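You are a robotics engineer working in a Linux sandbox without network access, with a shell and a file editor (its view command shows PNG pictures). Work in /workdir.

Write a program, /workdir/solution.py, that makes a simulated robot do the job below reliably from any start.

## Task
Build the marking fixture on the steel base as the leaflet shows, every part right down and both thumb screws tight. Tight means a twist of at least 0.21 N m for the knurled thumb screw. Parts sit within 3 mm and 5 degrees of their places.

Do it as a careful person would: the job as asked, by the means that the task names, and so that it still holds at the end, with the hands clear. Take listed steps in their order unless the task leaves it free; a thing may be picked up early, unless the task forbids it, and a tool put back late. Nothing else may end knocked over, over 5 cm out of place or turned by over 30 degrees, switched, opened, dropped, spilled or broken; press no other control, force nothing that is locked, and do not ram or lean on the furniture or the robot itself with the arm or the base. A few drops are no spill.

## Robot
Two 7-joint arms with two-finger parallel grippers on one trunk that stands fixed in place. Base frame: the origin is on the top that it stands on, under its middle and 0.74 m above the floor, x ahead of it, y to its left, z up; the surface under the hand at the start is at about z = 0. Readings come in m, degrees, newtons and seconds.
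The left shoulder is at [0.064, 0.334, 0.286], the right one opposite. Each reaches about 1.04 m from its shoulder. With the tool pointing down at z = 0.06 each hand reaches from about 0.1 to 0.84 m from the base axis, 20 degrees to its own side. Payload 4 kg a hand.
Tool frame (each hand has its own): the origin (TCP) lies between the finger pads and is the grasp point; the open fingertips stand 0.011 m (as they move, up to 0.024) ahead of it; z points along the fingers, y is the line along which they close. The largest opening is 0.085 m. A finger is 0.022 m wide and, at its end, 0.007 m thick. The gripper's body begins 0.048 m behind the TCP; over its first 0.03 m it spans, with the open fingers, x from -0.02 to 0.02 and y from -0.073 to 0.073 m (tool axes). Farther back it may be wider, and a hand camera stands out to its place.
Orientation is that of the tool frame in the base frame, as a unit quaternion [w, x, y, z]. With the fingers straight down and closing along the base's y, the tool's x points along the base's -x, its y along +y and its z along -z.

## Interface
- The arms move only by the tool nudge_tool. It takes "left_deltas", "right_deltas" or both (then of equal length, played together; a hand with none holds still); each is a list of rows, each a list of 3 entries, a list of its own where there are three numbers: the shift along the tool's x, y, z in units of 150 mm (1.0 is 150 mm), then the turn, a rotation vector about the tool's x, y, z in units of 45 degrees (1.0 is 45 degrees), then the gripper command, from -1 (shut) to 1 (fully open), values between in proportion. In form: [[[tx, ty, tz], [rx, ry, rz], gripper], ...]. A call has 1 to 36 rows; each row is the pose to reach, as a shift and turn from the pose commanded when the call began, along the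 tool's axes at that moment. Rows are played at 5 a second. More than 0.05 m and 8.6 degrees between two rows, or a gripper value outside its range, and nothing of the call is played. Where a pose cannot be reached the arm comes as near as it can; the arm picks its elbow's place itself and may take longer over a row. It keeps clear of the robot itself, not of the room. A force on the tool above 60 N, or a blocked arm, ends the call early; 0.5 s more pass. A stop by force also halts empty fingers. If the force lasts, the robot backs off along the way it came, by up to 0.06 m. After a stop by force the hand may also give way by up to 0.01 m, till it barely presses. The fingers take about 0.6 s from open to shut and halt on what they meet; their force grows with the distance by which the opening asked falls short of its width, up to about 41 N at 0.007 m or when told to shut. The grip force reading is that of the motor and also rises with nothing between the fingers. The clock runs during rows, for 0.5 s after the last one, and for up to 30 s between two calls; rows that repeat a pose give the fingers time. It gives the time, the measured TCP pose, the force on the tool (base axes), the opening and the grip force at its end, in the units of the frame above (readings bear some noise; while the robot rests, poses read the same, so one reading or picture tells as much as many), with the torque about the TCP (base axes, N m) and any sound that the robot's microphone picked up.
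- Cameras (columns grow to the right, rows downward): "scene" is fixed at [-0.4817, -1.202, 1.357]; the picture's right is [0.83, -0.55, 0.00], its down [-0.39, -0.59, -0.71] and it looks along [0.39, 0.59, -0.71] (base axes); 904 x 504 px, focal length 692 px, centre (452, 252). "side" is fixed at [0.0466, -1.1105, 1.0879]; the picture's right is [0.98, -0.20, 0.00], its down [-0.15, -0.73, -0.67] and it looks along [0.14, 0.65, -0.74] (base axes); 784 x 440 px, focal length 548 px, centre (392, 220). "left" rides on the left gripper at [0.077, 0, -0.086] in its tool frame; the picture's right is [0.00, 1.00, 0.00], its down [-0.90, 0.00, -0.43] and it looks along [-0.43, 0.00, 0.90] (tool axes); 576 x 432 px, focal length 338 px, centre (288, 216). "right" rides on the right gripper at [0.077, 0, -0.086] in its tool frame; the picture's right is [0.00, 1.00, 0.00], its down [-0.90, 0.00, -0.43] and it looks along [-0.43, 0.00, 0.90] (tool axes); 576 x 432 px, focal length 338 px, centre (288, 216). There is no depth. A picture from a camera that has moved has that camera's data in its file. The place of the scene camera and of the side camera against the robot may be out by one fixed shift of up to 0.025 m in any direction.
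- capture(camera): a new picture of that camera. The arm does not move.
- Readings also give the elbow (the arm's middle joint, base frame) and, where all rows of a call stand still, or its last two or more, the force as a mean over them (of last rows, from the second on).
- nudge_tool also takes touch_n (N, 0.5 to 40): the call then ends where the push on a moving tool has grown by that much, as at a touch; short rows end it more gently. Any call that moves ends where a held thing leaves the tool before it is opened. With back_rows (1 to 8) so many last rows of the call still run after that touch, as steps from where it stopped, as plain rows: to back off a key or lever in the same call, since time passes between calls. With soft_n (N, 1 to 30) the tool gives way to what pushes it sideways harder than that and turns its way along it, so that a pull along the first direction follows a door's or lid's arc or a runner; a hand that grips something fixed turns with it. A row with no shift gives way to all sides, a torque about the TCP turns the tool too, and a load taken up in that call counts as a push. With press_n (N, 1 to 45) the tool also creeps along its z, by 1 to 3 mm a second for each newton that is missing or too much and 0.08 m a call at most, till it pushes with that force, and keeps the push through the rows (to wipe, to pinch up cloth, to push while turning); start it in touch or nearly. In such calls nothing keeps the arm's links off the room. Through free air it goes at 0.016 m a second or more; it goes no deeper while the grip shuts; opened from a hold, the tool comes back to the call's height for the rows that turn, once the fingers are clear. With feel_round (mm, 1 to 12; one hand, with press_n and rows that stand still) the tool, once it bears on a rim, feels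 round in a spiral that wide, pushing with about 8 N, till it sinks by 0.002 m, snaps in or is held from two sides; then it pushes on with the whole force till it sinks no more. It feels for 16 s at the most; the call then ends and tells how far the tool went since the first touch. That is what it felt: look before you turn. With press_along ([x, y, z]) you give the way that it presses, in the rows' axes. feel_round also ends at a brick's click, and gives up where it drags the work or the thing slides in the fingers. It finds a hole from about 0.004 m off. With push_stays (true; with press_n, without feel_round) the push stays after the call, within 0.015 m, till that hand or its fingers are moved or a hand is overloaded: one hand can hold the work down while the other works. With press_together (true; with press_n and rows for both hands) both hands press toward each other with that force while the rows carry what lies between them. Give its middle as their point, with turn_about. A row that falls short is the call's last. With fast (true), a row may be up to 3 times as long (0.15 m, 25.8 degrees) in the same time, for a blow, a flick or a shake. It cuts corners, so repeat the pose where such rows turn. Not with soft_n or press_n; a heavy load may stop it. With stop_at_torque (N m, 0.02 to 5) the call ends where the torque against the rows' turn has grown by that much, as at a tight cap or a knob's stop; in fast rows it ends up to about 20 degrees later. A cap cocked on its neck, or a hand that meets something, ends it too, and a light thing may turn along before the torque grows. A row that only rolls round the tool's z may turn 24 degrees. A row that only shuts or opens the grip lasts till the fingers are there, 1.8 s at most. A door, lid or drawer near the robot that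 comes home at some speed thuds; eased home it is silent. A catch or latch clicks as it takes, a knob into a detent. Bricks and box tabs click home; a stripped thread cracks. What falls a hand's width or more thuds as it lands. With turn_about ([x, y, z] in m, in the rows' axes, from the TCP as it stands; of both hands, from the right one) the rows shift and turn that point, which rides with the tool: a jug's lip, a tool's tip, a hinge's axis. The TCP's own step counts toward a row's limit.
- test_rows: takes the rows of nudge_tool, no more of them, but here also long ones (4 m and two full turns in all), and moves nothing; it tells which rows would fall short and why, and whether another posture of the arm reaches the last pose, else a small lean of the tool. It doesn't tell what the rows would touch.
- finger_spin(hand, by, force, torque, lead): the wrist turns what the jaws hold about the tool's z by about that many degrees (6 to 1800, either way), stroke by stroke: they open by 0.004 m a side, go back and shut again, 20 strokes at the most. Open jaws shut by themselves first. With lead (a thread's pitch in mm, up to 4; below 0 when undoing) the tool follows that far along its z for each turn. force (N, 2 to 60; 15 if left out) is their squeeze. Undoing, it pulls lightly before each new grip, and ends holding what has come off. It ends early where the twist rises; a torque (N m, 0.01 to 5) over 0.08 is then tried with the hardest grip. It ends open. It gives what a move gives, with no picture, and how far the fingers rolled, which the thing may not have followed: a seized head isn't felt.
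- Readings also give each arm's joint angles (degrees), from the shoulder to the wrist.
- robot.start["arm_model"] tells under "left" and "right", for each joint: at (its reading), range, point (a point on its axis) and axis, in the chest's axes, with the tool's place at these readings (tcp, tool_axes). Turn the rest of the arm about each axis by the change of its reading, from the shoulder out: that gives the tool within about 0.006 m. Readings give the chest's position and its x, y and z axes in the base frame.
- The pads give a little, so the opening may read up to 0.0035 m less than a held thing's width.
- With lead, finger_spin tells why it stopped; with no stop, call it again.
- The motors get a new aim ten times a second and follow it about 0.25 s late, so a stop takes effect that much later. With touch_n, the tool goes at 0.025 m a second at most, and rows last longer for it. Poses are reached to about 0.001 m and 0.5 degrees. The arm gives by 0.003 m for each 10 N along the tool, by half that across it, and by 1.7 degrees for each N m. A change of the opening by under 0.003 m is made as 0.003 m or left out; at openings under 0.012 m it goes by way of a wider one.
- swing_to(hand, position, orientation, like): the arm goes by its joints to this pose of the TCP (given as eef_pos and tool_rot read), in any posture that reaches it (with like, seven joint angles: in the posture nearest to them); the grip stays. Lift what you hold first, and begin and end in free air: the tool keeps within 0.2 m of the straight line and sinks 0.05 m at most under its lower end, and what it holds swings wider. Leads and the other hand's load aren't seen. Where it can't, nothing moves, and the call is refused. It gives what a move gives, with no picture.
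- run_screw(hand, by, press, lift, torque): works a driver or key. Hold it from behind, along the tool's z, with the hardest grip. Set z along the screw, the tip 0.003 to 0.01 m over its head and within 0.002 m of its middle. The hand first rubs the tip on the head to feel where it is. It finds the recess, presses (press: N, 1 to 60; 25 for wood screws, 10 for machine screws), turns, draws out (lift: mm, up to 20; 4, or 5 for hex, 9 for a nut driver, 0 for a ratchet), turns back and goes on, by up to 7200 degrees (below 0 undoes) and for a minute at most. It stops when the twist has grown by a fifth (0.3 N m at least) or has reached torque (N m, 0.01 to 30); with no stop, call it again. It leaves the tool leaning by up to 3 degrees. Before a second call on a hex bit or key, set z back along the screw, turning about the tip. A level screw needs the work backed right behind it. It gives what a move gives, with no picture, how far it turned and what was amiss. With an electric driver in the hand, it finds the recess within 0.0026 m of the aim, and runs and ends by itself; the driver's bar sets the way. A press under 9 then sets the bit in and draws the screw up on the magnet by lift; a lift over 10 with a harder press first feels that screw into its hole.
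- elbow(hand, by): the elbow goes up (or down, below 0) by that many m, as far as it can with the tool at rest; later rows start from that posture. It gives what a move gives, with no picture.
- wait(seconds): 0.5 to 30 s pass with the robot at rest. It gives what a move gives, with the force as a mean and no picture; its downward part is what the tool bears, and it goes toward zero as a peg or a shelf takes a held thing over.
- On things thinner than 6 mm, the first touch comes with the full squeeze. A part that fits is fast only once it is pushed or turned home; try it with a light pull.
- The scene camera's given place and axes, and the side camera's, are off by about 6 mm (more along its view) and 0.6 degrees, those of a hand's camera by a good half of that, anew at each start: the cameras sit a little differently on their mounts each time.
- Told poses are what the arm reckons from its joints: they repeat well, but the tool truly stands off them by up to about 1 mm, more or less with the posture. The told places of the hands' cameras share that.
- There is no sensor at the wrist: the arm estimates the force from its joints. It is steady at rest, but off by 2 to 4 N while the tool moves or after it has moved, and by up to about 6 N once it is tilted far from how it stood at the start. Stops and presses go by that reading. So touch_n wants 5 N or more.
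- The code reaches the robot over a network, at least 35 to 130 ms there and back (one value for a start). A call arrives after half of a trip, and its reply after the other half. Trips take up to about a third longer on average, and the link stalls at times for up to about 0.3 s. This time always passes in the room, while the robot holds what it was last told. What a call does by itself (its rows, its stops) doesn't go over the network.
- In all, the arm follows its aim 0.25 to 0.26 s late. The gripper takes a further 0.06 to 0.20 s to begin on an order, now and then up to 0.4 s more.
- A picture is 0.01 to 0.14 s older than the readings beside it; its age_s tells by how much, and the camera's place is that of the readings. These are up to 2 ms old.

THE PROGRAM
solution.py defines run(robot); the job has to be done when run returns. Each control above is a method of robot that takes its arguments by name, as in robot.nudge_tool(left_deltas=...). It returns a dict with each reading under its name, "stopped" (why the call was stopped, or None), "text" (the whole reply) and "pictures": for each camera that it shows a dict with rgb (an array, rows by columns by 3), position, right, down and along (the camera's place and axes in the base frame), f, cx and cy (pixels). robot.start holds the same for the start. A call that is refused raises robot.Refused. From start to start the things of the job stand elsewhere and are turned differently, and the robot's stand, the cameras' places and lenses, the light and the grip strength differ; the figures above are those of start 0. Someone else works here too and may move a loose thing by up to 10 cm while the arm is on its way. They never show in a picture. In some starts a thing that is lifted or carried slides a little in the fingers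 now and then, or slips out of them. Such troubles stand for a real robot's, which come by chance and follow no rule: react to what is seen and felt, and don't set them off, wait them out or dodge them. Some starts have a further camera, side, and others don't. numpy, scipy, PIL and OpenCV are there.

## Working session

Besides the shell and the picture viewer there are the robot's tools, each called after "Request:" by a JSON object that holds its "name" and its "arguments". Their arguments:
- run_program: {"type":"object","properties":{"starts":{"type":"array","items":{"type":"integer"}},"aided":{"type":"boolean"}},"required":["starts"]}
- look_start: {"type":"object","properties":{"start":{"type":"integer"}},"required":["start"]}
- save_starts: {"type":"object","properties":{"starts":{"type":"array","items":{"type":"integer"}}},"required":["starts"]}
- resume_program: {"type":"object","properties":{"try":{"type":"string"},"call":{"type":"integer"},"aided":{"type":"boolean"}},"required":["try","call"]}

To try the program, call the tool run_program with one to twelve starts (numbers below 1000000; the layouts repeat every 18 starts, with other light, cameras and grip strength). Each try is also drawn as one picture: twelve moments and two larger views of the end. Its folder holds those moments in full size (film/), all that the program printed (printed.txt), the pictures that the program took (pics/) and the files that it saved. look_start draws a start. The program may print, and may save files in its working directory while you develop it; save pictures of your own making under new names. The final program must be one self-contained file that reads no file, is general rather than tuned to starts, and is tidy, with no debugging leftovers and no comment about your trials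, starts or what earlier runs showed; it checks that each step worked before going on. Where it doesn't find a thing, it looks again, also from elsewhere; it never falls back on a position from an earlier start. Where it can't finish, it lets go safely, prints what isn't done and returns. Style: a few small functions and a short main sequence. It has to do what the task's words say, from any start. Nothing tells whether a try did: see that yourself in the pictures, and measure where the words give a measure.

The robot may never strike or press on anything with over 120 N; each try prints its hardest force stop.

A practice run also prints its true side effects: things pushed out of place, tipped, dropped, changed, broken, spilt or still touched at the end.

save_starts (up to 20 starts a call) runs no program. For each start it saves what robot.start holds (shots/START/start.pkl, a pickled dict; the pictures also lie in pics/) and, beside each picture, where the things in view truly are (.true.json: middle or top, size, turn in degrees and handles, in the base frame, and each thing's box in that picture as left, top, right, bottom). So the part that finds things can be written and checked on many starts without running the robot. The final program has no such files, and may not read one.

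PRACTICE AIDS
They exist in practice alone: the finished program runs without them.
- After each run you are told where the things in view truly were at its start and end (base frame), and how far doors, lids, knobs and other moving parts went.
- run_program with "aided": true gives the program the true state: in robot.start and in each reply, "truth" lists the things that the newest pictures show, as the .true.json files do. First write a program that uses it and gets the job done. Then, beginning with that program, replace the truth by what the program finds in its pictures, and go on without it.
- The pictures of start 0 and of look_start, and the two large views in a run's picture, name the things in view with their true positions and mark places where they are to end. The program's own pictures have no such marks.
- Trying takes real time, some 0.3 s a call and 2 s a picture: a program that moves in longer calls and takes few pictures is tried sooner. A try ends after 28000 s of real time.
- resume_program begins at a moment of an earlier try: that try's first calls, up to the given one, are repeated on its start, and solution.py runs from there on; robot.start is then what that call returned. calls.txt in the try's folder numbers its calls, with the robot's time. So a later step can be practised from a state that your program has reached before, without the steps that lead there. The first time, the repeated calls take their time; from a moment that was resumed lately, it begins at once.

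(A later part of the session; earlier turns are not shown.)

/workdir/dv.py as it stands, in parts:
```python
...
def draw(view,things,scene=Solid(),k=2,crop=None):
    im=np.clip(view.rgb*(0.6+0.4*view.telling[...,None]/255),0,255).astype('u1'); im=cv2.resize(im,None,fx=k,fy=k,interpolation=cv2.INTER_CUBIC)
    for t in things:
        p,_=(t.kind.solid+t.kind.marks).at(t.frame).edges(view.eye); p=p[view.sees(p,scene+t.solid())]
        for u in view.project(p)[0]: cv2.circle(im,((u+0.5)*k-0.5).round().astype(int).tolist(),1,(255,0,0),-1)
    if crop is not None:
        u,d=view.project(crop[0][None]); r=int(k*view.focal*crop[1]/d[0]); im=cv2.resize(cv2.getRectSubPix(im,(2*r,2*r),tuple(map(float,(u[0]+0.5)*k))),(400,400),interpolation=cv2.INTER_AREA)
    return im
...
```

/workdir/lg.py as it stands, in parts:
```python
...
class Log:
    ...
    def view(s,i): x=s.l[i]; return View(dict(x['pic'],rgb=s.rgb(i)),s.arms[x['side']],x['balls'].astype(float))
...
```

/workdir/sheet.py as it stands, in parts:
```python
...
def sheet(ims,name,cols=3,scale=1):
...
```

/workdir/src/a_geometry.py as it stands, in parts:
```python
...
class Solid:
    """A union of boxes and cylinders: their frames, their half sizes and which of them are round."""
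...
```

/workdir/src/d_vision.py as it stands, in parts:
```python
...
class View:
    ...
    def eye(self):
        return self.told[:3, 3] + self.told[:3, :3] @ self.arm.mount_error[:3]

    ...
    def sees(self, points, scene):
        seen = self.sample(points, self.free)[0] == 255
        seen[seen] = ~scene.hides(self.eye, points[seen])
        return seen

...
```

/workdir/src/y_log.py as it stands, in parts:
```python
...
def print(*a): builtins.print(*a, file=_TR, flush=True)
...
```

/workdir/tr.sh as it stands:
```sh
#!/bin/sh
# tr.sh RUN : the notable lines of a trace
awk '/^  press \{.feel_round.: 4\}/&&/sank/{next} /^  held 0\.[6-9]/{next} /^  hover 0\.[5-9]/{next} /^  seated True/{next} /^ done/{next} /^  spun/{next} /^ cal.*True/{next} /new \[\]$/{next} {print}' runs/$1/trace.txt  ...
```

Request:
{"name": "run_program", "arguments": {"starts": [37,38,39,40,41,42,43,45,46,47,52,53], "aided": true}}

```text
start 37: the program ran to its end; ended at 1907 s after 625 calls; force stops 0; side effects: none; picture: runs/024_start37/film.png
truly, at the start (base frame, m): blue nest plate middle [0.387, 0.286, 0.017], turned -7.0 degrees; dowel pin middle [0.371, 0.003, 0.015], turned -62.0 degrees; grooved post middle [0.457, -0.28, 0.046], turned -90.0 degrees; dowel pin middle [0.212, -0.336, 0.015], turned 106.0 degrees; grooved post middle [0.457, -0.34, 0.046], turned 90.0 degrees; round spigot middle [0.647, 0.35, 0.011], turned -97.0 degrees; brass stop pin middle [0.424, 0.116, 0.019], turned 39.0 degrees; round spigot middle [0.345, 0.566, 0.011], turned -120.0 degrees; brass stop pin middle [0.461, 0.08, 0.019], turned 128.0 degrees; round spigot middle [0.192, 0.41, 0.011], turned -142.0 degrees; brass stop pin middle [0.43, 0.359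, 0.019], turned -79.0 degrees; orange beam shield middle [0.291, -0.186, 0.049], turned -88.0 degrees; knurled thumb screw middle [0.534, -0.357, 0.014], turned -155.0 degrees; knurled thumb screw middle [0.281, -0.44, 0.014], turned 145.0 degrees; screw block middle [0.377, -0.31, 0.008], turned -90.0 degrees; plate rest middle [0.387, 0.286, 0.006], turned -97.0 degrees
truly, at the end (base frame, m): blue nest plate middle [0.264, 0.045, 0.023], turned -90.0 degrees; dowel pin middle [0.25, 0.153, 0.018], turned -90.0 degrees; grooved post middle [0.337, -0.075, 0.046], turned 90.0 degrees; dowel pin middle [0.25, -0.063, 0.018], turned 153.0 degrees; grooved post middle [0.337, 0.165, 0.046], turned -90.0 degrees; round spigot middle [0.264, 0.115, 0.029], turned 122.0 degrees; brass stop pin middle [0.284, 0.016, 0.037], turned 132.0 degrees; round spigot middle [0.264, -0.025, 0.029], turned -34.0 degrees; brass stop pin middle [0.284, 0.086, 0.037], turned 68.0 degrees; round spigot middle [0.264, 0.045, 0.029], turned 161.0 degrees; brass stop pin middle [0.284, -0.054, 0.037], turned -52.0 degrees; orange beam shield middle [0.337, 0.044, 0.073], turned 0.0 degrees; knurled thumb screw middle [0.264, -0.09, 0.032], turned 56.0 degrees; knurled thumb screw middle [0.264, 0.18, 0.032], turned 35.0 degrees
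END [t1907 v131 cpu130] [] ['aside screw']

start 38: the program ran to its end; ended at 2086 s after 691 calls; force stops 0; side effects: none; picture: runs/024_start38/film.png
truly, at the start (base frame, m): blue nest plate middle [0.356, 0.194, 0.017], turned 1.0 degrees; dowel pin middle [0.157, -0.427, 0.015], turned -147.0 degrees; grooved post middle [0.447, -0.38, 0.046], turned -88.0 degrees; dowel pin middle [0.564, -0.376, 0.015], turned 50.0 degrees; grooved post middle [0.45, -0.44, 0.046], turned 92.0 degrees; round spigot middle [0.433, 0.485, 0.011], turned -94.0 degrees; brass stop pin middle [0.565, 0.336, 0.019], turned -91.0 degrees; round spigot middle [0.105, 0.179, 0.011], turned 86.0 degrees; brass stop pin middle [0.491, 0.133, 0.019], turned -96.0 degrees; round spigot middle [0.193, 0.44, 0.011], turned 61.0 degrees; brass stop pin middle [0.097, 0.081, 0.019], turned -141.0 degrees; orange beam shield middle [0.359, -0.288, 0.049], turned -79.0 degrees; knurled thumb screw middle [0.244, -0.42, 0.014], turned 66.0 degrees; knurled thumb screw middle [0.263, -0.538, 0.014], turned 107.0 degrees; fixture leaflet middle [0.62, -0.118, 0.133], turned -83.0 degrees; spigot block middle [0.377, 0.327, 0.008], turned -90.0 degrees
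truly, at the end (base frame, m): blue nest plate middle [0.264, -0.055, 0.023], turned -90.0 degrees; grooved post middle [0.337, -0.175, 0.046], turned 90.0 degrees; dowel pin middle [0.25, -0.163, 0.018], turned -147.0 degrees; grooved post middle [0.337, 0.065, 0.046], turned -90.0 degrees; round spigot middle [0.263, -0.124, 0.029], turned 79.0 degrees; brass stop pin middle [0.284, -0.154, 0.037], turned 90.0 degrees; round spigot middle [0.263, -0.055, 0.029], turned 161.0 degrees; brass stop pin middle [0.283, -0.084, 0.037], turned -76.0 degrees; round spigot middle [0.263, 0.015, 0.029], turned 117.0 degrees; brass stop pin middle [0.283, -0.014, 0.037], turned -35.0 degrees; orange beam shield middle [0.337, -0.056, 0.073], turned 180.0 degrees; knurled thumb screw middle [0.264, -0.19, 0.032], turned -150.0 degrees; knurled thumb screw middle [0.264, 0.08, 0.032], turned 9.0 degrees
END [t2086 v146 cpu146] [] ['aside screw']

start 39: the program ran to its end; ended at 1844 s after 628 calls; force stops 0; side effects: none; picture: runs/024_start39/film.png
truly, at the start (base frame, m): blue nest plate middle [0.379, 0.252, 0.017], turned 1.0 degrees; dowel pin middle [0.423, -0.116, 0.015], turned 51.0 degrees; grooved post middle [0.393, -0.375, 0.046], turned -95.0 degrees; dowel pin middle [0.417, -0.196, 0.015], turned -95.0 degrees; grooved post middle [0.388, -0.434, 0.046], turned 85.0 degrees; round spigot middle [0.183, 0.477, 0.011], turned -123.0 degrees; brass stop pin middle [0.41, 0.082, 0.019], turned -139.0 degrees; round spigot middle [0.573, 0.361, 0.011], turned 173.0 degrees; brass stop pin middle [0.12, 0.16, 0.019], turned -77.0 degrees; round spigot middle [0.309, 0.513, 0.011], turned -95.0 degrees; brass stop pin middle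 [0.092, 0.41, 0.019], turned 145.0 degrees; orange beam shield middle [0.283, -0.234, 0.049], turned -108.0 degrees; knurled thumb screw middle [0.313, -0.368, 0.024], turned -95.0 degrees; knurled thumb screw middle [0.475, -0.356, 0.014], turned 68.0 degrees; spigot block middle [0.377, 0.378, 0.008], turned -90.0 degrees; plate rest middle [0.379, 0.252, 0.006], turned -89.0 degrees
truly, at the end (base frame, m): blue nest plate middle [0.263, -0.005, 0.023], turned -90.0 degrees; dowel pin middle [0.25, -0.113, 0.018], turned -13.0 degrees; grooved post middle [0.337, -0.125, 0.046], turned 90.0 degrees; dowel pin middle [0.25, 0.103, 0.018], turned 123.0 degrees; grooved post middle [0.337, 0.115, 0.046], turned -90.0 degrees; round spigot middle [0.263, -0.005, 0.029], turned -90.0 degrees; brass stop pin middle [0.283, 0.036, 0.037], turned -111.0 degrees; round spigot middle [0.264, 0.065, 0.029], turned 111.0 degrees; brass stop pin middle [0.283, -0.034, 0.037], turned 43.0 degrees; round spigot middle [0.263, -0.075, 0.029], turned -78.0 degrees; brass stop pin middle [0.284, -0.104, 0.037], turned -85.0 degrees; orange beam shield middle [0.337, -0.004, 0.073], turned -180.0 degrees; knurled thumb screw middle [0.264, 0.13, 0.032], turned -12.0 degrees; knurled thumb screw middle [0.264, -0.14, 0.032], turned -174.0 degrees
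END [t1844 v133 cpu131] [] []

start 40: the program ran to its end; ended at 2152 s after 723 calls; force stops 0; side effects: none; picture: runs/024_start40/film.png
truly, at the start (base frame, m): blue nest plate middle [0.376, 0.185, 0.017], turned 1.0 degrees; dowel pin middle [0.554, -0.177, 0.015], turned 77.0 degrees; grooved post middle [0.461, -0.376, 0.046], turned -96.0 degrees; dowel pin middle [0.214, -0.415, 0.015], turned 57.0 degrees; grooved post middle [0.456, -0.436, 0.046], turned 84.0 degrees; round spigot middle [0.551, 0.375, 0.011], turned -74.0 degrees; brass stop pin middle [0.29, 0.46, 0.019], turned 88.0 degrees; round spigot middle [0.617, 0.236, 0.011], turned 90.0 degrees; brass stop pin middle [0.444, -0.146, 0.019], turned 46.0 degrees; round spigot middle [0.551, -0.054, 0.011], turned 32.0 degrees; brass stop pin middle [0.307, 0.406, 0.019], turned 168.0 degrees; orange beam shield middle [0.416, -0.274, 0.049], turned -84.0 degrees; knurled thumb screw middle [0.382, -0.368, 0.024], turned -96.0 degrees; knurled thumb screw middle [0.402, -0.522, 0.014], turned 3.0 degrees; shield rest middle [0.416, -0.274, 0.01], turned -84.0 degrees; screw block middle [0.379, -0.398, 0.008], turned -96.0 degrees
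truly, at the end (base frame, m): blue nest plate middle [0.264, -0.055, 0.023], turned -90.0 degrees; dowel pin middle [0.25, -0.163, 0.018], turned -154.0 degrees; grooved post middle [0.337, -0.175, 0.046], turned 90.0 degrees; dowel pin middle [0.25, 0.053, 0.018], turned -125.0 degrees; grooved post middle [0.337, 0.065, 0.046], turned -90.0 degrees; round spigot middle [0.264, -0.125, 0.029], turned 124.0 degrees; brass stop pin middle [0.285, -0.153, 0.037], turned 29.0 degrees; round spigot middle [0.264, -0.054, 0.029], turned 101.0 degrees; brass stop pin middle [0.284, -0.014, 0.037], turned -100.0 degrees; round spigot middle [0.263, 0.016, 0.029], turned -4.0 degrees; brass stop pin middle [0.284, -0.084, 0.037], turned -69.0 degrees; orange beam shield middle [0.337, -0.056, 0.073], turned 0.0 degrees; knurled thumb screw middle [0.264, -0.19, 0.032], turned 14.0 degrees; knurled thumb screw middle [0.264, 0.08, 0.032], turned 37.0 degrees
END [t2152 v151 cpu176] [] []

start 41: the program ran to its end; ended at 1849 s after 608 calls; force stops 0; side effects: none; picture: runs/024_start41/film.png
truly, at the start (base frame, m): blue nest plate middle [0.382, 0.222, 0.017], turned -1.0 degrees; dowel pin middle [0.536, -0.257, 0.015], turned 16.0 degrees; grooved post middle [0.457, -0.33, 0.046], turned -90.0 degrees; dowel pin middle [0.151, -0.286, 0.015], turned -106.0 degrees; grooved post middle [0.457, -0.39, 0.046], turned 90.0 degrees; round spigot middle [0.12, 0.225, 0.011], turned 28.0 degrees; brass stop pin middle [0.445, 0.127, 0.019], turned 104.0 degrees; round spigot middle [0.577, 0.298, 0.011], turned -90.0 degrees; brass stop pin middle [0.338, 0.287, 0.019], turned -79.0 degrees; round spigot middle [0.173, 0.359, 0.011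], turned 139.0 degrees; brass stop pin middle [0.481, 0.13, 0.019], turned 69.0 degrees; orange beam shield middle [0.362, -0.216, 0.049], turned -72.0 degrees; knurled thumb screw middle [0.598, -0.343, 0.014], turned 64.0 degrees; knurled thumb screw middle [0.337, -0.503, 0.014], turned 91.0 degrees; plate rest middle [0.382, 0.222, 0.006], turned -91.0 degrees; shield rest middle [0.362, -0.216, 0.01], turned -72.0 degrees
truly, at the end (base frame, m): blue nest plate middle [0.264, -0.005, 0.023], turned -90.0 degrees; dowel pin middle [0.25, -0.113, 0.018], turned 11.0 degrees; grooved post middle [0.337, -0.125, 0.046], turned 90.0 degrees; dowel pin middle [0.25, 0.103, 0.018], turned 127.0 degrees; grooved post middle [0.337, 0.115, 0.046], turned -90.0 degrees; round spigot middle [0.264, 0.064, 0.029], turned -24.0 degrees; brass stop pin middle [0.284, 0.036, 0.037], turned 29.0 degrees; round spigot middle [0.264, -0.006, 0.029], turned -22.0 degrees; brass stop pin middle [0.283, -0.104, 0.037], turned 14.0 degrees; round spigot middle [0.264, -0.076, 0.029], turned -173.0 degrees; brass stop pin middle [0.284, -0.035, 0.037], turned -34.0 degrees; orange beam shield middle [0.337, -0.004, 0.073], turned 0.0 degrees; knurled thumb screw middle [0.264, -0.14, 0.032], turned 112.0 degrees; knurled thumb screw middle [0.264, 0.13, 0.032], turned 66.0 degrees
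END [t1849 v129 cpu140] [] []

start 42: the program ran to its end; ended at 1921 s after 624 calls; force stops 0; side effects: none; picture: runs/024_start42/film.png
truly, at the start (base frame, m): blue nest plate middle [0.291, 0.2, 0.017], turned -4.0 degrees; dowel pin middle [0.171, -0.176, 0.015], turned -167.0 degrees; grooved post middle [0.457, -0.38, 0.046], turned -90.0 degrees; dowel pin middle [0.242, -0.356, 0.015], turned -89.0 degrees; grooved post middle [0.457, -0.44, 0.046], turned 90.0 degrees; round spigot middle [0.175, 0.373, 0.011], turned 52.0 degrees; brass stop pin middle [0.534, 0.079, 0.019], turned -143.0 degrees; round spigot middle [0.517, 0.38, 0.017], turned -115.0 degrees; brass stop pin middle [0.447, 0.453, 0.019], turned 107.0 degrees; round spigot middle [0.261, 0.368, 0.011], turned -60.0 degrees; brass stop pin middle [0.449, -0.041, 0.019], turned -151.0 degrees; orange beam shield middle [0.382, -0.279, 0.049], turned -91.0 degrees; knurled thumb screw middle [0.401, -0.349, 0.018], turned 89.0 degrees; knurled thumb screw middle [0.555, -0.477, 0.014], turned 85.0 degrees; plate rest middle [0.291, 0.2, 0.006], turned -94.0 degrees; fixture leaflet middle [0.636, -0.164, 0.133], turned -87.0 degrees
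truly, at the end (base frame, m): blue nest plate middle [0.264, -0.055, 0.023], turned -90.0 degrees; dowel pin middle [0.25, -0.163, 0.018], turned -2.0 degrees; grooved post middle [0.337, -0.175, 0.046], turned 90.0 degrees; dowel pin middle [0.25, 0.053, 0.018], turned -56.0 degrees; grooved post middle [0.337, 0.065, 0.046], turned -90.0 degrees; round spigot middle [0.264, -0.054, 0.029], turned -16.0 degrees; brass stop pin middle [0.284, -0.084, 0.037], turned -113.0 degrees; round spigot middle [0.264, -0.125, 0.029], turned -178.0 degrees; brass stop pin middle [0.284, -0.154, 0.037], turned -30.0 degrees; round spigot middle [0.264, 0.015, 0.029], turned -49.0 degrees; brass stop pin middle [0.284, -0.014, 0.037], turned 89.0 degrees; orange beam shield middle [0.337, -0.056, 0.073], turned 180.0 degrees; knurled thumb screw middle [0.264, -0.19, 0.032], turned 35.0 degrees; knurled thumb screw middle [0.264, 0.08, 0.032], turned 36.0 degrees
END [t1921 v130 cpu132] [] ['aside screw']

start 43: the program ran to its end; ended at 1889 s after 616 calls; force stops 0; side effects: none; picture: runs/024_start43/film.png
truly, at the start (base frame, m): blue nest plate middle [0.405, 0.07, 0.017], turned -2.0 degrees; dowel pin middle [0.454, -0.402, 0.015], turned -147.0 degrees; grooved post middle [0.385, -0.464, 0.046], turned -85.0 degrees; dowel pin middle [0.396, -0.61, 0.015], turned -48.0 degrees; grooved post middle [0.39, -0.524, 0.046], turned 95.0 degrees; round spigot middle [0.092, 0.216, 0.011], turned 136.0 degrees; brass stop pin middle [0.106, 0.01, 0.019], turned 178.0 degrees; round spigot middle [0.462, -0.102, 0.011], turned -134.0 degrees; brass stop pin middle [0.431, 0.136, 0.019], turned -65.0 degrees; round spigot middle [0.322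, 0.35, 0.011], turned -20.0 degrees; brass stop pin middle [0.403, -0.047, 0.019], turned -115.0 degrees; orange beam shield middle [0.303, -0.384, 0.049], turned -96.0 degrees; knurled thumb screw middle [0.473, -0.538, 0.014], turned 50.0 degrees; knurled thumb screw middle [0.568, -0.521, 0.014], turned 20.0 degrees; screw block middle [0.307, -0.501, 0.008], turned -85.0 degrees; shield rest middle [0.303, -0.384, 0.01], turned -96.0 degrees
truly, at the end (base frame, m): blue nest plate middle [0.264, -0.155, 0.023], turned -90.0 degrees; dowel pin middle [0.25, -0.263, 0.018], turned -55.0 degrees; grooved post middle [0.337, -0.275, 0.046], turned 90.0 degrees; dowel pin middle [0.25, -0.047, 0.018], turned 147.0 degrees; grooved post middle [0.337, -0.035, 0.046], turned -90.0 degrees; round spigot middle [0.264, -0.155, 0.029], turned -167.0 degrees; brass stop pin middle [0.284, -0.184, 0.037], turned -62.0 degrees; round spigot middle [0.264, -0.085, 0.029], turned -123.0 degrees; brass stop pin middle [0.285, -0.253, 0.037], turned 31.0 degrees; round spigot middle [0.264, -0.225, 0.029], turned -141.0 degrees; brass stop pin middle [0.284, -0.114, 0.037], turned -160.0 degrees; orange beam shield middle [0.337, -0.156, 0.073], turned 0.0 degrees; knurled thumb screw middle [0.264, -0.02, 0.032], turned 52.0 degrees; knurled thumb screw middle [0.264, -0.29, 0.032], turned -154.0 degrees
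END [t1889 v129 cpu136] [] []

start 45: the program ran to its end; ended at 2179 s after 743 calls; force stops 0; side effects: none; picture: runs/024_start45/film.png
truly, at the start (base frame, m): blue nest plate middle [0.43, 0.192, 0.017], turned 7.0 degrees; dowel pin middle [0.574, -0.35, 0.015], turned 94.0 degrees; grooved post middle [0.434, -0.417, 0.046], turned -100.0 degrees; dowel pin middle [0.467, -0.066, 0.015], turned 164.0 degrees; grooved post middle [0.424, -0.476, 0.046], turned 80.0 degrees; round spigot middle [0.176, 0.276, 0.011], turned -65.0 degrees; brass stop pin middle [0.38, 0.463, 0.019], turned -57.0 degrees; round spigot middle [0.268, 0.437, 0.011], turned -178.0 degrees; brass stop pin middle [0.52, 0.291, 0.019], turned -151.0 degrees; round spigot middle [0.521, 0.453, 0.011], turned -65.0 degrees; brass stop pin middle [0.649, 0.314, 0.019], turned -14.0 degrees; orange beam shield middle [0.293, -0.281, 0.049], turned -90.0 degrees; knurled thumb screw middle [0.356, -0.403, 0.024], turned -100.0 degrees; knurled thumb screw middle [0.319, -0.491, 0.018], turned -78.0 degrees; spigot block middle [0.377, 0.327, 0.008], turned -90.0 degrees; fixture leaflet middle [0.643, -0.103, 0.133], turned -93.0 degrees
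truly, at the end (base frame, m): blue nest plate middle [0.264, -0.055, 0.023], turned -90.0 degrees; dowel pin middle [0.25, 0.053, 0.018], turned 146.0 degrees; grooved post middle [0.337, -0.175, 0.046], turned 90.0 degrees; dowel pin middle [0.25, -0.163, 0.018], turned -146.0 degrees; grooved post middle [0.337, 0.065, 0.046], turned -90.0 degrees; round spigot middle [0.264, 0.016, 0.029], turned -123.0 degrees; brass stop pin middle [0.285, -0.154, 0.037], turned -43.0 degrees; round spigot middle [0.264, -0.054, 0.029], turned 57.0 degrees; brass stop pin middle [0.284, -0.014, 0.037], turned 121.0 degrees; round spigot middle [0.264, -0.125, 0.029], turned -31.0 degrees; brass stop pin middle [0.284, -0.084, 0.037], turned -59.0 degrees; orange beam shield middle [0.337, -0.055, 0.073], turned 180.0 degrees; knurled thumb screw middle [0.264, -0.19, 0.032], turned 99.0 degrees; knurled thumb screw middle [0.264, 0.08, 0.032], turned 61.0 degrees
END [t2179 v158 cpu164] [] ['aside spigot']

start 46: the program ran to its end; ended at 1903 s after 608 calls; force stops 0; side effects: none; picture: runs/024_start46/film.png
truly, at the start (base frame, m): blue nest plate middle [0.36, 0.195, 0.017], turned 0.0 degrees; dowel pin middle [0.273, -0.348, 0.015], turned -20.0 degrees; grooved post middle [0.377, -0.415, 0.046], turned -75.0 degrees; dowel pin middle [0.183, -0.191, 0.015], turned 7.0 degrees; grooved post middle [0.392, -0.473, 0.046], turned 105.0 degrees; round spigot middle [0.366, 0.399, 0.013], turned 163.0 degrees; brass stop pin middle [0.376, 0.11, 0.019], turned 155.0 degrees; round spigot middle [0.091, 0.227, 0.011], turned 127.0 degrees; brass stop pin middle [0.462, -0.07, 0.019], turned -73.0 degrees; round spigot middle [0.519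, 0.085, 0.011], turned -19.0 degrees; brass stop pin middle [0.488, -0.035, 0.019], turned -69.0 degrees; orange beam shield middle [0.382, -0.267, 0.049], turned -79.0 degrees; knurled thumb screw middle [0.557, -0.358, 0.014], turned -101.0 degrees; knurled thumb screw middle [0.487, -0.431, 0.014], turned 132.0 degrees; plate rest middle [0.36, 0.195, 0.006], turned -90.0 degrees; shield rest middle [0.382, -0.267, 0.01], turned -79.0 degrees
truly, at the end (base frame, m): blue nest plate middle [0.264, -0.054, 0.023], turned -90.0 degrees; dowel pin middle [0.25, -0.163, 0.018], turned 108.0 degrees; grooved post middle [0.337, -0.175, 0.046], turned 90.0 degrees; dowel pin middle [0.25, 0.053, 0.018], turned -79.0 degrees; grooved post middle [0.337, 0.065, 0.046], turned -90.0 degrees; round spigot middle [0.264, -0.125, 0.029], turned -25.0 degrees; brass stop pin middle [0.284, -0.013, 0.037], turned 154.0 degrees; round spigot middle [0.264, -0.054, 0.029], turned 161.0 degrees; brass stop pin middle [0.284, -0.083, 0.037], turned 68.0 degrees; round spigot middle [0.263, 0.015, 0.029], turned 82.0 degrees; brass stop pin middle [0.284, -0.153, 0.037], turned -19.0 degrees; orange beam shield middle [0.337, -0.056, 0.073], turned 0.0 degrees; knurled thumb screw middle [0.264, -0.19, 0.032], turned 146.0 degrees; knurled thumb screw middle [0.264, 0.08, 0.032], turned 52.0 degrees
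END [t1903 v129 cpu153] [] []

start 47: the program ran to its end; ended at 3452 s after 1208 calls; force stops 0; side effects: none; picture: runs/024_start47/film.png
truly, at the start (base frame, m): blue nest plate middle [0.338, 0.167, 0.017], turned 2.0 degrees; dowel pin middle [0.142, -0.341, 0.015], turned -116.0 degrees; grooved post middle [0.404, -0.479, 0.046], turned -109.0 degrees; dowel pin middle [0.431, -0.251, 0.015], turned 126.0 degrees; grooved post middle [0.384, -0.536, 0.046], turned 71.0 degrees; round spigot middle [0.04, 0.199, 0.011], turned -144.0 degrees; brass stop pin middle [0.102, 0.26, 0.019], turned -59.0 degrees; round spigot middle [0.561, 0.252, 0.011], turned -158.0 degrees; brass stop pin middle [0.362, 0.349, 0.019], turned 167.0 degrees; round spigot middle [0.375, 0.03, 0.011], turned -168.0 degrees; brass stop pin middle [0.35, 0.407, 0.019], turned -114.0 degrees; orange beam shield middle [0.301, -0.333, 0.049], turned -92.0 degrees; knurled thumb screw middle [0.471, -0.336, 0.014], turned 167.0 degrees; knurled thumb screw middle [0.486, -0.469, 0.014], turned 170.0 degrees; fixture leaflet middle [0.618, -0.157, 0.133], turned -92.0 degrees; plate rest middle [0.338, 0.167, 0.006], turned -88.0 degrees
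truly, at the end (base frame, m): blue nest plate middle [0.214, -0.105, 0.023], turned -90.0 degrees; dowel pin middle [0.2, -0.213, 0.018], turned -11.0 degrees; grooved post middle [0.287, -0.225, 0.046], turned 90.0 degrees; dowel pin middle [0.2, 0.003, 0.018], turned -90.0 degrees; grooved post middle [0.287, 0.015, 0.046], turned -90.0 degrees; round spigot middle [0.214, -0.105, 0.029], turned -4.0 degrees; brass stop pin middle [0.234, -0.064, 0.037], turned -13.0 degrees; round spigot middle [0.213, -0.175, 0.029], turned 171.0 degrees; brass stop pin middle [0.234, -0.134, 0.037], turned -28.0 degrees; round spigot middle [0.214, -0.035, 0.029], turned -147.0 degrees; brass stop pin middle [0.233, -0.204, 0.037], turned -146.0 degrees; orange beam shield middle [0.287, -0.106, 0.073], turned -180.0 degrees; knurled thumb screw middle [0.214, -0.24, 0.032], turned 155.0 degrees; knurled thumb screw middle [0.214, 0.03, 0.032], turned 44.0 degrees
END [t3452 v248 cpu339] [] ['aside dowel', 'aside dowel', 'aside screw', 'aside screw']

start 52: the program ran to its end; ended at 4519 s after 1608 calls; force stops 0; side effects: none; picture: runs/024_start52/film.png
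truly, at the start (base frame, m): blue nest plate middle [0.273, 0.255, 0.017], turned -3.0 degrees; dowel pin middle [0.059, -0.243, 0.015], turned 167.0 degrees; grooved post middle [0.41, -0.333, 0.046], turned -93.0 degrees; dowel pin middle [0.397, -0.447, 0.015], turned -18.0 degrees; grooved post middle [0.407, -0.393, 0.046], turned 87.0 degrees; round spigot middle [0.182, 0.474, 0.011], turned -137.0 degrees; brass stop pin middle [0.247, 0.504, 0.019], turned 7.0 degrees; round spigot middle [0.465, 0.524, 0.011], turned 39.0 degrees; brass stop pin middle [0.39, 0.189, 0.019], turned -148.0 degrees; round spigot middle [0.398, 0.052, 0.011], turned -172.0 degrees; brass stop pin middle [0.42, 0.463, 0.019], turned 144.0 degrees; orange beam shield middle [0.267, -0.226, 0.049], turned -91.0 degrees; knurled thumb screw middle [0.511, -0.4, 0.014], turned -180.0 degrees; knurled thumb screw middle [0.479, -0.482, 0.014], turned -30.0 degrees; fixture leaflet middle [0.595, 0.038, 0.133], turned -88.0 degrees; shield rest middle [0.267, -0.226, 0.01], turned -91.0 degrees
truly, at the end (base frame, m): blue nest plate middle [0.213, -0.006, 0.023], turned -90.0 degrees; grooved post middle [0.41, -0.333, 0.046], turned -93.0 degrees; dowel pin middle [0.2, 0.103, 0.018], turned 168.0 degrees; grooved post middle [0.407, -0.393, 0.046], turned 87.0 degrees; round spigot middle [0.182, 0.474, 0.011], turned -137.0 degrees; brass stop pin middle [0.247, 0.504, 0.019], turned 7.0 degrees; round spigot middle [0.465, 0.524, 0.011], turned 39.0 degrees; brass stop pin middle [0.39, 0.189, 0.019], turned -148.0 degrees; round spigot middle [0.398, 0.052, 0.011], turned -172.0 degrees; brass stop pin middle [0.42, 0.463, 0.019], turned 144.0 degrees; orange beam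 shield middle [0.267, -0.226, 0.049], turned -91.0 degrees; knurled thumb screw middle [0.513, -0.426, 0.014], turned -88.0 degrees; knurled thumb screw middle [0.694, -0.703, 0.01], turned 56.0 degrees
truly, parts that move: brown mailer left inner wall turns from 90 (shut) to 0 (open) degrees: 0 at the start, 0 to 0 on the way, 0 at the end
END [t4519 v410 cpu500] ['thumb screw'] ['aside dowel', 'aside dowel']

start 53: the program ran to its end; ended at 2819 s after 1014 calls; force stops 0; side effects: none; picture: runs/024_start53/film.png
truly, at the start (base frame, m): blue nest plate middle [0.398, 0.297, 0.017], turned 5.0 degrees; dowel pin middle [0.218, -0.369, 0.015], turned 79.0 degrees; grooved post middle [0.413, -0.281, 0.046], turned -57.0 degrees; dowel pin middle [0.125, -0.181, 0.015], turned 51.0 degrees; grooved post middle [0.446, -0.331, 0.046], turned 123.0 degrees; round spigot middle [0.207, 0.538, 0.011], turned 134.0 degrees; brass stop pin middle [0.391, 0.203, 0.019], turned 75.0 degrees; round spigot middle [0.59, 0.485, 0.011], turned 157.0 degrees; brass stop pin middle [0.3, 0.514, 0.019], turned 12.0 degrees; round spigot middle [0.18, 0.305, 0.011], turned 38.0 degrees; brass stop pin middle [0.511, 0.448, 0.019], turned -126.0 degrees; orange beam shield middle [0.341, -0.182, 0.049], turned -90.0 degrees; knurled thumb screw middle [0.346, -0.325, 0.024], turned -57.0 degrees; knurled thumb screw middle [0.373, -0.421, 0.017], turned -43.0 degrees; fixture leaflet middle [0.603, -0.037, 0.133], turned -87.0 degrees; plate rest middle [0.398, 0.297, 0.006], turned -85.0 degrees
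truly, at the end (base frame, m): blue nest plate middle [0.264, 0.044, 0.023], turned -90.0 degrees; dowel pin middle [0.25, 0.153, 0.018], turned -12.0 degrees; grooved post middle [0.413, -0.281, 0.046], turned -56.0 degrees; dowel pin middle [0.25, -0.063, 0.018], turned 169.0 degrees; grooved post middle [0.446, -0.331, 0.046], turned 124.0 degrees; round spigot middle [0.264, -0.025, 0.029], turned -172.0 degrees; brass stop pin middle [0.284, 0.085, 0.037], turned -59.0 degrees; round spigot middle [0.264, 0.044, 0.029], turned 21.0 degrees; brass stop pin middle [0.146, 0.635, 0.007], turned 130.0 degrees; round spigot middle [0.264, 0.115, 0.029], turned 16.0 degrees; brass stop pin middle [0.284, 0.015, 0.037], turned -157.0 degrees; orange beam shield middle [0.341, -0.182, 0.049], turned -90.0 degrees; knurled thumb screw middle [0.264, -0.09, 0.032], turned 159.0 degrees; knurled thumb screw middle [0.264, 0.18, 0.032], turned -44.0 degrees
truly, parts that move: brown mailer left inner wall turns from 90 (shut) to 0 (open) degrees: 0 at the start, 0 to 0 on the way, 0 at the end
END [t2819 v254 cpu253] ['brass pin'] ['aside screw']
```

```bash
cd /workdir && ./tr.sh 024_start52 190 | sed -n '3,75p'
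```

```text
 update [t214 v25] 3 new [dowel [ 398 -447   15] t180 h60 r0.72]
 part dowel [ 398 -447   15] t180 h60 r0.72 err [ 1.1 -0.1  0. ] true t0 y-18.0
 move [t214 v25] direct C0.88 right g0.77 c0.00/0.10 lean0/0
  hover 0.47 [-0.3  0.1  0. ]
  held 0.0 [ 0. -0.  0.] [0. 0. 0.]
  press {feel_round: 4} [-0.2  0.1 -0.9] [0.2 0.4 1.9] ank and bears again, or is held from two sides
  seated 2 0.67 0 [-0.5  0.2  0.5]
STEP dowel (-42, -108) [t268 v29]
 update [t291 v32] 3 new [dowel [  59 -243   15] t180 h-180 r0.74]
 part dowel [  59 -243   15] t180 h-180 r0.74 err [0.4 0.  0. ] true t0 y167.0
 move [t291 v32] direct C1.69 left g1.00 c0.42/0.27 lean22/22
   REFUSED True [ 79.  33. -23.  98.  36.  35. 132.] [ 61.   7.  -1. 109. -17.  34. -30.]
   STOP swing stopped (left hand): the held thing left the tool; the commanded pose is now the measured one
   SOUND [heard: thud]
   POSTURE [ 77.  33. -20.  92.  25.  46. 117.] [ 70.  20. -12. 104.  10.  35.  51.]
dowel: stopped (left hand): the held thing left the tool; the commanded pose is now the measured one
  LOST at [ 0.089 -0.224  0.131] from [ 0.06  -0.242  0.   ] 0.0
 lead dowel [  92 -221   15] t0 h0 r0.00
 update [t367 v36] 3 new [dowel [ 101 -234    6] t90 h69 r0.66]
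 update [t437 v40] 4 new [dowel [ 102 -232    6] t90 h63 r0.63]
 part dowel [ 102 -232    6] t90 h63 r0.63 err [ 1.   2.6 -0. ] true t90 y-113.0
 move [t437 v40] ASIDE C3.53 right g1.95 c1.14/0.44 lean45/45
  hover 0.49 [-0.1 -2.7  0.1]
dowel: the dowel is not in the hand
 update [t529 v45] 4 new [dowel [ 171 -298    6] t90 h-141 r0.66]
 lead dowel [ -18 -256   15] t180 h-180 r0.50
 update [t618 v52] 3 new [dowel [ 169 -300    6] t90 h48 r0.61]
 lead dowel [ 117 -465   15] t0 h0 r0.40
 update [t705 v59] 3 new [dowel [ 170 -299    6] t90 h33 r0.64]
 lead dowel [ -39 -362   15] t180 h180 r0.38
 update [t790 v66] 3 new [dowel [ 160 -319   15] t148 h-140 r0.55]
 lead dowel [ -67 -407    6] t90 h-61 r0.37
 lead dowel [  72 -544    6] t90 h113 r0.37
   REFUSED True [112. -50. -75. 141. -37.  62. -85.] [-84.  11.   7. 135.  -1.  37. -28.]
 lead dowel [  51 -461   15] t0 h-0 r0.35
 lead dowel [ 161 -300   12] t56 h-110 r0.55
 update [t946 v81] 3 new [dowel [ 170 -299    6] t90 h-149 r0.56]
 lead dowel [  67 -452   15] t0 h0 r0.38
 update [t1022 v88] 3 new [dowel [ 161 -308   13] t50 h-119 r0.57]
 lead dowel [  79 -515   15] t0 h-0 r0.35
 lead dowel [ 160 -307   13] t53 h-110 r0.52
 lead dowel [  64 -566   13] t126 h-171 r0.39
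 lead dowel [ 167 -339   15] t180 h180 r0.37
 lead dowel [ 171 -298    6] t90 h-148 r0.46
 update [t1318 v119] 4 new [dowel [ 171 -298    6] t90 h-157 r0.56]
 update [t1369 v123] 4 new [dowel [ 171 -298    6] t90 h-140 r0.57]
 part dowel [ 171 -298    6] t90 h-140 r0.57 err [ 1.3  1.3 -0. ] true t90 y-147.0
 move [t1369 v123] ASIDE C3.03 right g1.95 c0.66/0.43 lean45/45
  hover 0.36 [ 1.2 -0.2 -0. ]
   STOP set_down stopped in row 7 (right hand): the force on the tool changed by as much as was asked; the commanded pose now lies on the rows lin
 update [t1450 v127] 3 new [dowel [ 312 -539   15] t180 h-19 r0.74]
 part dowel [ 312 -539   15] t180 h-19 r0.74 err [0.7 0.1 0. ] true t0 y8.0
 move [t1450 v127] direct C0.98 right g0.87 c0.03/0.08 lean5/5
  held 0.41 [0.4 0.  0.2] [ 0.  -0.1  0. ]
  press {feel_round: 4} [-0.2  0.3 -0.1] [ 2.  -0.7  0.6] ank and bears again, or is held from two sides
  seated 2 0.74 0 [ 0.1 -0.2  0.5]
STEP nest plate (-28, 0) [t1506 v131]
 update [t1529 v134] 3 new [plate [273 256  17] t0 h87 r0.94]
 part plate [273 256  17] t0 h87 r0.94 err [0.1 1.3 0.4] true t0 y-3.0
 move [t1529 v134] direct C1.52 right g1.25 c0.26/0.01 lean0/0
  press {feel_round: 4} [-0.7 -1.2  0.1] [ 2.2  1.1 -2.4] ank and bears again, or is held from two sides
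  seated 2 0.9 0 [-0.4 -0.1  1.2]
STEP thumb screw (-28, 135) [t1595 v138]
 update [t1626 v141] 3 new [screw [ 479 -482   14] t90 h-119 r0.72]
 part screw [ 479 -482   14] t90 h-119 r0.72 err [-0.3 -0.  -0.4] true t90 y-30.0
 move [t1626 v141] direct C2.09 right g0.74 c0.13/1.22 lean15/75
   NOWAY [0.02] [-45.  24. -36. 118.  36.  32. 135.] [[ 142.   72.   57.   99.   24.   52. -122.]]
thumb screw: the right arm finds no clear way
 update [t1690 v145] 3 new [screw [ 480 -480   14] t90 h59 r0.74]
 part screw [ 480 -480   14] t90 h59 r0.74 err [ 0.8 -0.2 -0.4] true t90 y60.0
 move [t1690 v145] direct C2.25 right g0.87 c0.17/1.21 lean15/75
   NOWAY [0.02] [-40.  22. -29. 119.  30.  30. 140.] [[ 142.   71.   57.   99.   25.   53. -122.]]
thumb screw: the right arm finds no clear way
```

```bash
cd /workdir && ./tr.sh 024_start53 190 | awk '/STEP brass/{p=1} p' | head -50
```

```text
STEP brass pin (-8, 41) [t1743 v125]
 update [t1767 v128] 3 new [pin [391 202  19] t0 h-0 r0.68]
 part pin [391 202  19] t0 h-0 r0.68 err [ 0.4 -0.8 -0. ] true t0 y75.0
 move [t1767 v128] direct C0.69 left g0.60 c0.03/0.06 lean5/5
  held 0.04 [-0.3 -0.  -0.1] [-0.   0.1  0. ]
  press {feel_round: 4} [-0.9 -1.3 -0.3] [-0.5 -0.1  0.3] ank and bears again, or is held from two sides
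  seated 2 0.72 0 [ 1.2 -2.7 -0.7]
STEP brass pin (-8, -29) [t1832 v132]
 update [t1857 v135] 3 new [pin [513 448  19] t0 h-0 r0.62]
 part pin [513 448  19] t0 h-0 r0.62 err [ 2.2 -0.2 -0. ] true t0 y-126.0
 move [t1857 v135] direct C0.69 left g0.60 c0.03/0.06 lean5/5
  held 0.41 [0.6 0.  0.2] [ 0.  -0.1  0. ]
  press {feel_round: 4} [-0.9 -0.8  0.8] [-0.5  1.   1.7] ank and bears again, or is held from two sides
  seated 2 0.72 0 [-0.2 -1.5 -1.4]
STEP brass pin (-8, -99) [t1902 v139]
 update [t1934 v142] 3 new [pin [302 515  19] t0 h0 r0.70]
 part pin [302 515  19] t0 h0 r0.70 err [ 1.5  1.1 -0. ] true t0 y12.0
 move [t1934 v142] direct C0.77 left g0.71 c0.00/0.06 lean0/0
   STOP rise stopped in row 6 (left hand): the held thing left the tool; the commanded pose is now the measured one
   SOUND [heard: thud]
brass pin: the brass pin is not in the hand
  LOST at [0.301 0.513 0.115] from [ 0.301  0.514 -0.   ] 0.0
 lead pin [302 513  19] t0 h0 r0.00
 lead pin [148 619  18] t35 h-42 r0.48
 lead pin [412 361  14] t52 h-91 r0.35
 update [t2113 v162] 12 new [leaflet [599 -33 133] t0 h4 r0.74] doubt [leaflet [604 -37 135] t0 h3 r0.47]
 lead pin [145 634  19] t180 h180 r0.42
 lead pin [143 624  19] t29 h-159 r0.43
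 update [t2214 v175] 1 new [pin [148 634  10] t90 h130 r0.60]
 lead pin [149 629  17] t43 h3 r0.49
   REFUSED True [  1.  -0.   3. 129.  21.  65. 166.] [160.  22. -39. 136. -28.  62. 151.]
 lead pin [137 626  19] t0 h0 r0.53
 lead pin [152 631  10] t74 h25 r0.46
 lead pin [141 625  19] t0 h0 r0.53
 lead pin [147 635  10] t101 h41 r0.53
 lead pin [152 625  15] t55 h-0 r0.51
 lead pin [317 274  17] t51 h42 r0.33
FAILED no brass pin is to be seen
Not finished: no brass pin is to be seen
END [t2819 v254]
```

```bash
cd /workdir && ./tr.sh 024_start52 190 | sed -n '76,200p' | grep -v "^ update\|^ part\|^ lead" | head -50; python - <<'E'
from lg import *
import os
L=Log('024_start53'); ids=[i for i,x in enumerate(L.l) if i>162 and 'close_up' in x['tag']]
print(ids[:30]); 
p=np.array([0.146,0.635,0.007]); ims=[]
for i in ids:
    v=L.view(i)
    if v.sees(p[None],Solid())[0] and len(ims)<6: ims.append(cv2.resize(draw(v,[],crop=(p,0.07)),(300,300))); print(i,v.eye.round(2))
L=Log('024_start52'); p=np.array([0.171,-0.298,0.006])
for i in (41,42,43,44,49,50):
    v=L.view(i); ims.append(cv2.resize(draw(v,[],crop=(p,0.07)),(300,300))); print(i,v.eye.round(2))
sheet(ims,'t',6,0.85)
E
```

```text
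 move [t1762 v149] direct C2.12 right g0.79 c0.13/1.20 lean15/75
   NOWAY [0.02] [-39.  22. -28. 119.  29.  30. 141.] [[ 142.   71.   57.   99.   24.   52. -122.]]
thumb screw: the right arm finds no clear way
 move [t1830 v153] direct C2.12 right g0.79 c0.13/1.20 lean15/75
   NOWAY [0.02] [-46.  24. -38. 118.  37.  32. 136.] [[ 142.   71.   57.   99.   24.   52. -122.]]
thumb screw: the right arm finds no clear way
 move [t1902 v157] direct C2.09 right g0.74 c0.14/1.21 lean15/75
   NOWAY [0.02] [-42.  23. -32. 118.  32.  30. 140.] [[139.  86.  77.  82.  -6.  71. -99.]]
thumb screw: the right arm finds no clear way
   STOP set_down stopped in row 7 (right hand): the force on the tool changed by as much as was asked; the commanded pose now lies on the rows lin
 move [t1965 v161] direct C2.04 right g0.73 c0.10/1.21 lean15/75
   NOWAY [0.02] [-48.  25. -40. 119.  39.  32. 136.] [[139.  86.  77.  82.  -6.  71. -98.]]
thumb screw: the right arm finds no clear way
   STOP set_down stopped in row 8 (right hand): the force on the tool changed by as much as was asked; the commanded pose now lies on the rows lin
 move [t2034 v165] direct C2.03 right g0.73 c0.10/1.20 lean15/75
   NOWAY [0.02] [-44.  24. -34. 118.  34.  31. 140.] [[ 142.   71.   57.   99.   24.   52. -122.]]
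thumb screw: the right arm finds no clear way
 move [t2105 v169] direct C2.05 right g0.73 c0.10/1.21 lean15/75
   NOWAY [0.02] [-47.  24. -38. 119.  36.  30. 140.] [[ 142.   71.   57.   99.   24.   52. -122.]]
thumb screw: the right arm finds no clear way
 move [t2174 v173] direct C2.04 right g0.73 c0.11/1.20 lean15/75
   NOWAY [0.02] [-53.  28. -46. 118.  43.  34. 134.] [[ 142.   71.   57.   99.   24.   52. -122.]]
thumb screw: the right arm finds no clear way
   STOP set_down stopped in row 7 (right hand): the force on the tool changed by as much as was asked; the commanded pose now lies on the rows lin
 move [t2235 v177] direct C2.04 right g0.74 c0.11/1.18 lean15/75
   STOP rise stopped in row 6 (right hand): the held thing left the tool; the commanded pose is now the measured one
thumb screw: the thumb screw is not in the hand
  LOST at [ 0.5   -0.49   0.128] from [ 0.5   -0.49   0.014] 0.0
 move [t2319 v184] direct C1.62 right g0.73 c0.08/0.81 lean11/60
   STOP rise stopped in row 6 (right hand): the held thing left the tool; the commanded pose is now the measured one
thumb screw: the thumb screw is not in the hand
  LOST at [ 0.563 -0.502  0.119] from [ 0.563 -0.503  0.003] 0.0
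   REFUSED True [-13.  -9.   1. 114.   8.  64.  -2.] [ -3. -21.  22. 121.   7.  97. 139.]
   REFUSED False [ -5. -16.  13. 117.   8.  80.  68.] [ -3. -21.  22. 121.   7.  97. 139.]
 move [t2732 v224] direct C2.04 right g0.73 c0.12/1.19 lean15/75
   NOWAY [0.02] [  7.  43.  26.  80. -14.  76.  21.] [[ 142.   72.   57.   99.   24.   52. -122.]]
thumb screw: the right arm finds no clear way
 move [t3116 v264] direct C2.07 right g0.73 c0.11/1.23 lean15/75
   NOWAY [0.02] [  7.  43.  26.  78. -14.  76.  21.] [[139.  86.  77.  82.  -6.  71. -98.]]
thumb screw: the right arm finds no clear way
   STOP set_down stopped in row 7 (right hand): the force on the tool changed by as much as was asked; the commanded pose now lies on the rows lin
 move [t3451 v301] direct C2.02 right g0.73 c0.10/1.19 lean15/75
   NOWAY [0.02] [-7. 41.  1. 79.  2. 75.  9.] [[ 142.   72.   57.   99.   24.   52. -122.]]
thumb screw: the right arm finds no clear way
 move [t3838 v341] direct C2.03 right g0.74 c0.11/1.18 lean15/75
   NOWAY [0.02] [-8. 41. -1. 78.  3. 75.  7.] [[ 142.   72.   57.   99.   24.   52. -122.]]
thumb screw: the right arm finds no clear way
 move [t4165 v375] direct C2.04 right g0.73 c0.10/1.21 lean15/75
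   NOWAY [0.02] [-10.  43.  -0.  76.   3.  76.  10.] [[139.  86.  77.  82.  -6.  71. -98.]]
thumb screw: the right arm finds no clear way
[174, 187, 200, 225, 250, 251, 252, 253]
174 [0.18 0.59 0.25]
187 [0.19 0.6  0.25]
200 [0.16 0.59 0.25]
225 [0.18 0.59 0.25]
250 [0.16 0.58 0.24]
41 [ 0.06 -0.25  0.24]
42 [ 0.18 -0.17  0.21]
43 [ 0.1  -0.13  0.21]
44 [ 0.06 -0.23  0.24]
49 [-0.02 -0.15  0.22]
50 [-0.1  -0.19  0.22]
```

View /workdir/v/t.png

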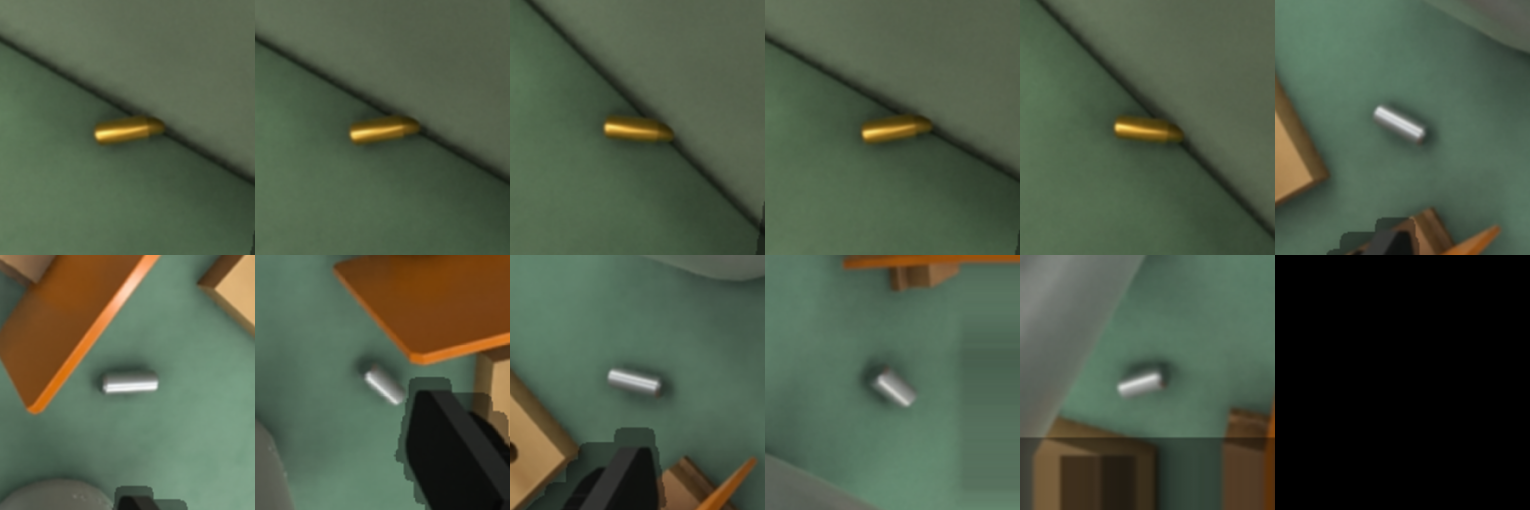

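```bash
cd /workdir && ls runs/024_start52/film | head -20; python - <<'E'
from lg import *
fs=sorted(glob.glob('runs/024_start52/film/*'))
ims=[np.array(Image.open(f).convert('RGB')) for f in fs[-2:]]
print([i.shape for i in ims])
ims=[np.array(Image.open('runs/024_start52/pics/000_scene.png').convert('RGB')),np.array(Image.open('runs/024_start53/pics/000_scene.png').convert('RGB'))]+[cv2.resize(i,(904,504)) for i in ims]
sheet([cv2.resize(i,(904,504)) for i in ims],'t',2,0.85)
E
```

```text
00_0s.png
01_84s.png
02_198s.png
03_407s.png
04_804s.png
05_1108s.png
06_1542s.png
07_1901s.png
08_2596s.png
09_3569s.png
10_3964s.png
11_4519s.png
[(400, 640, 3), (400, 640, 3)]
```

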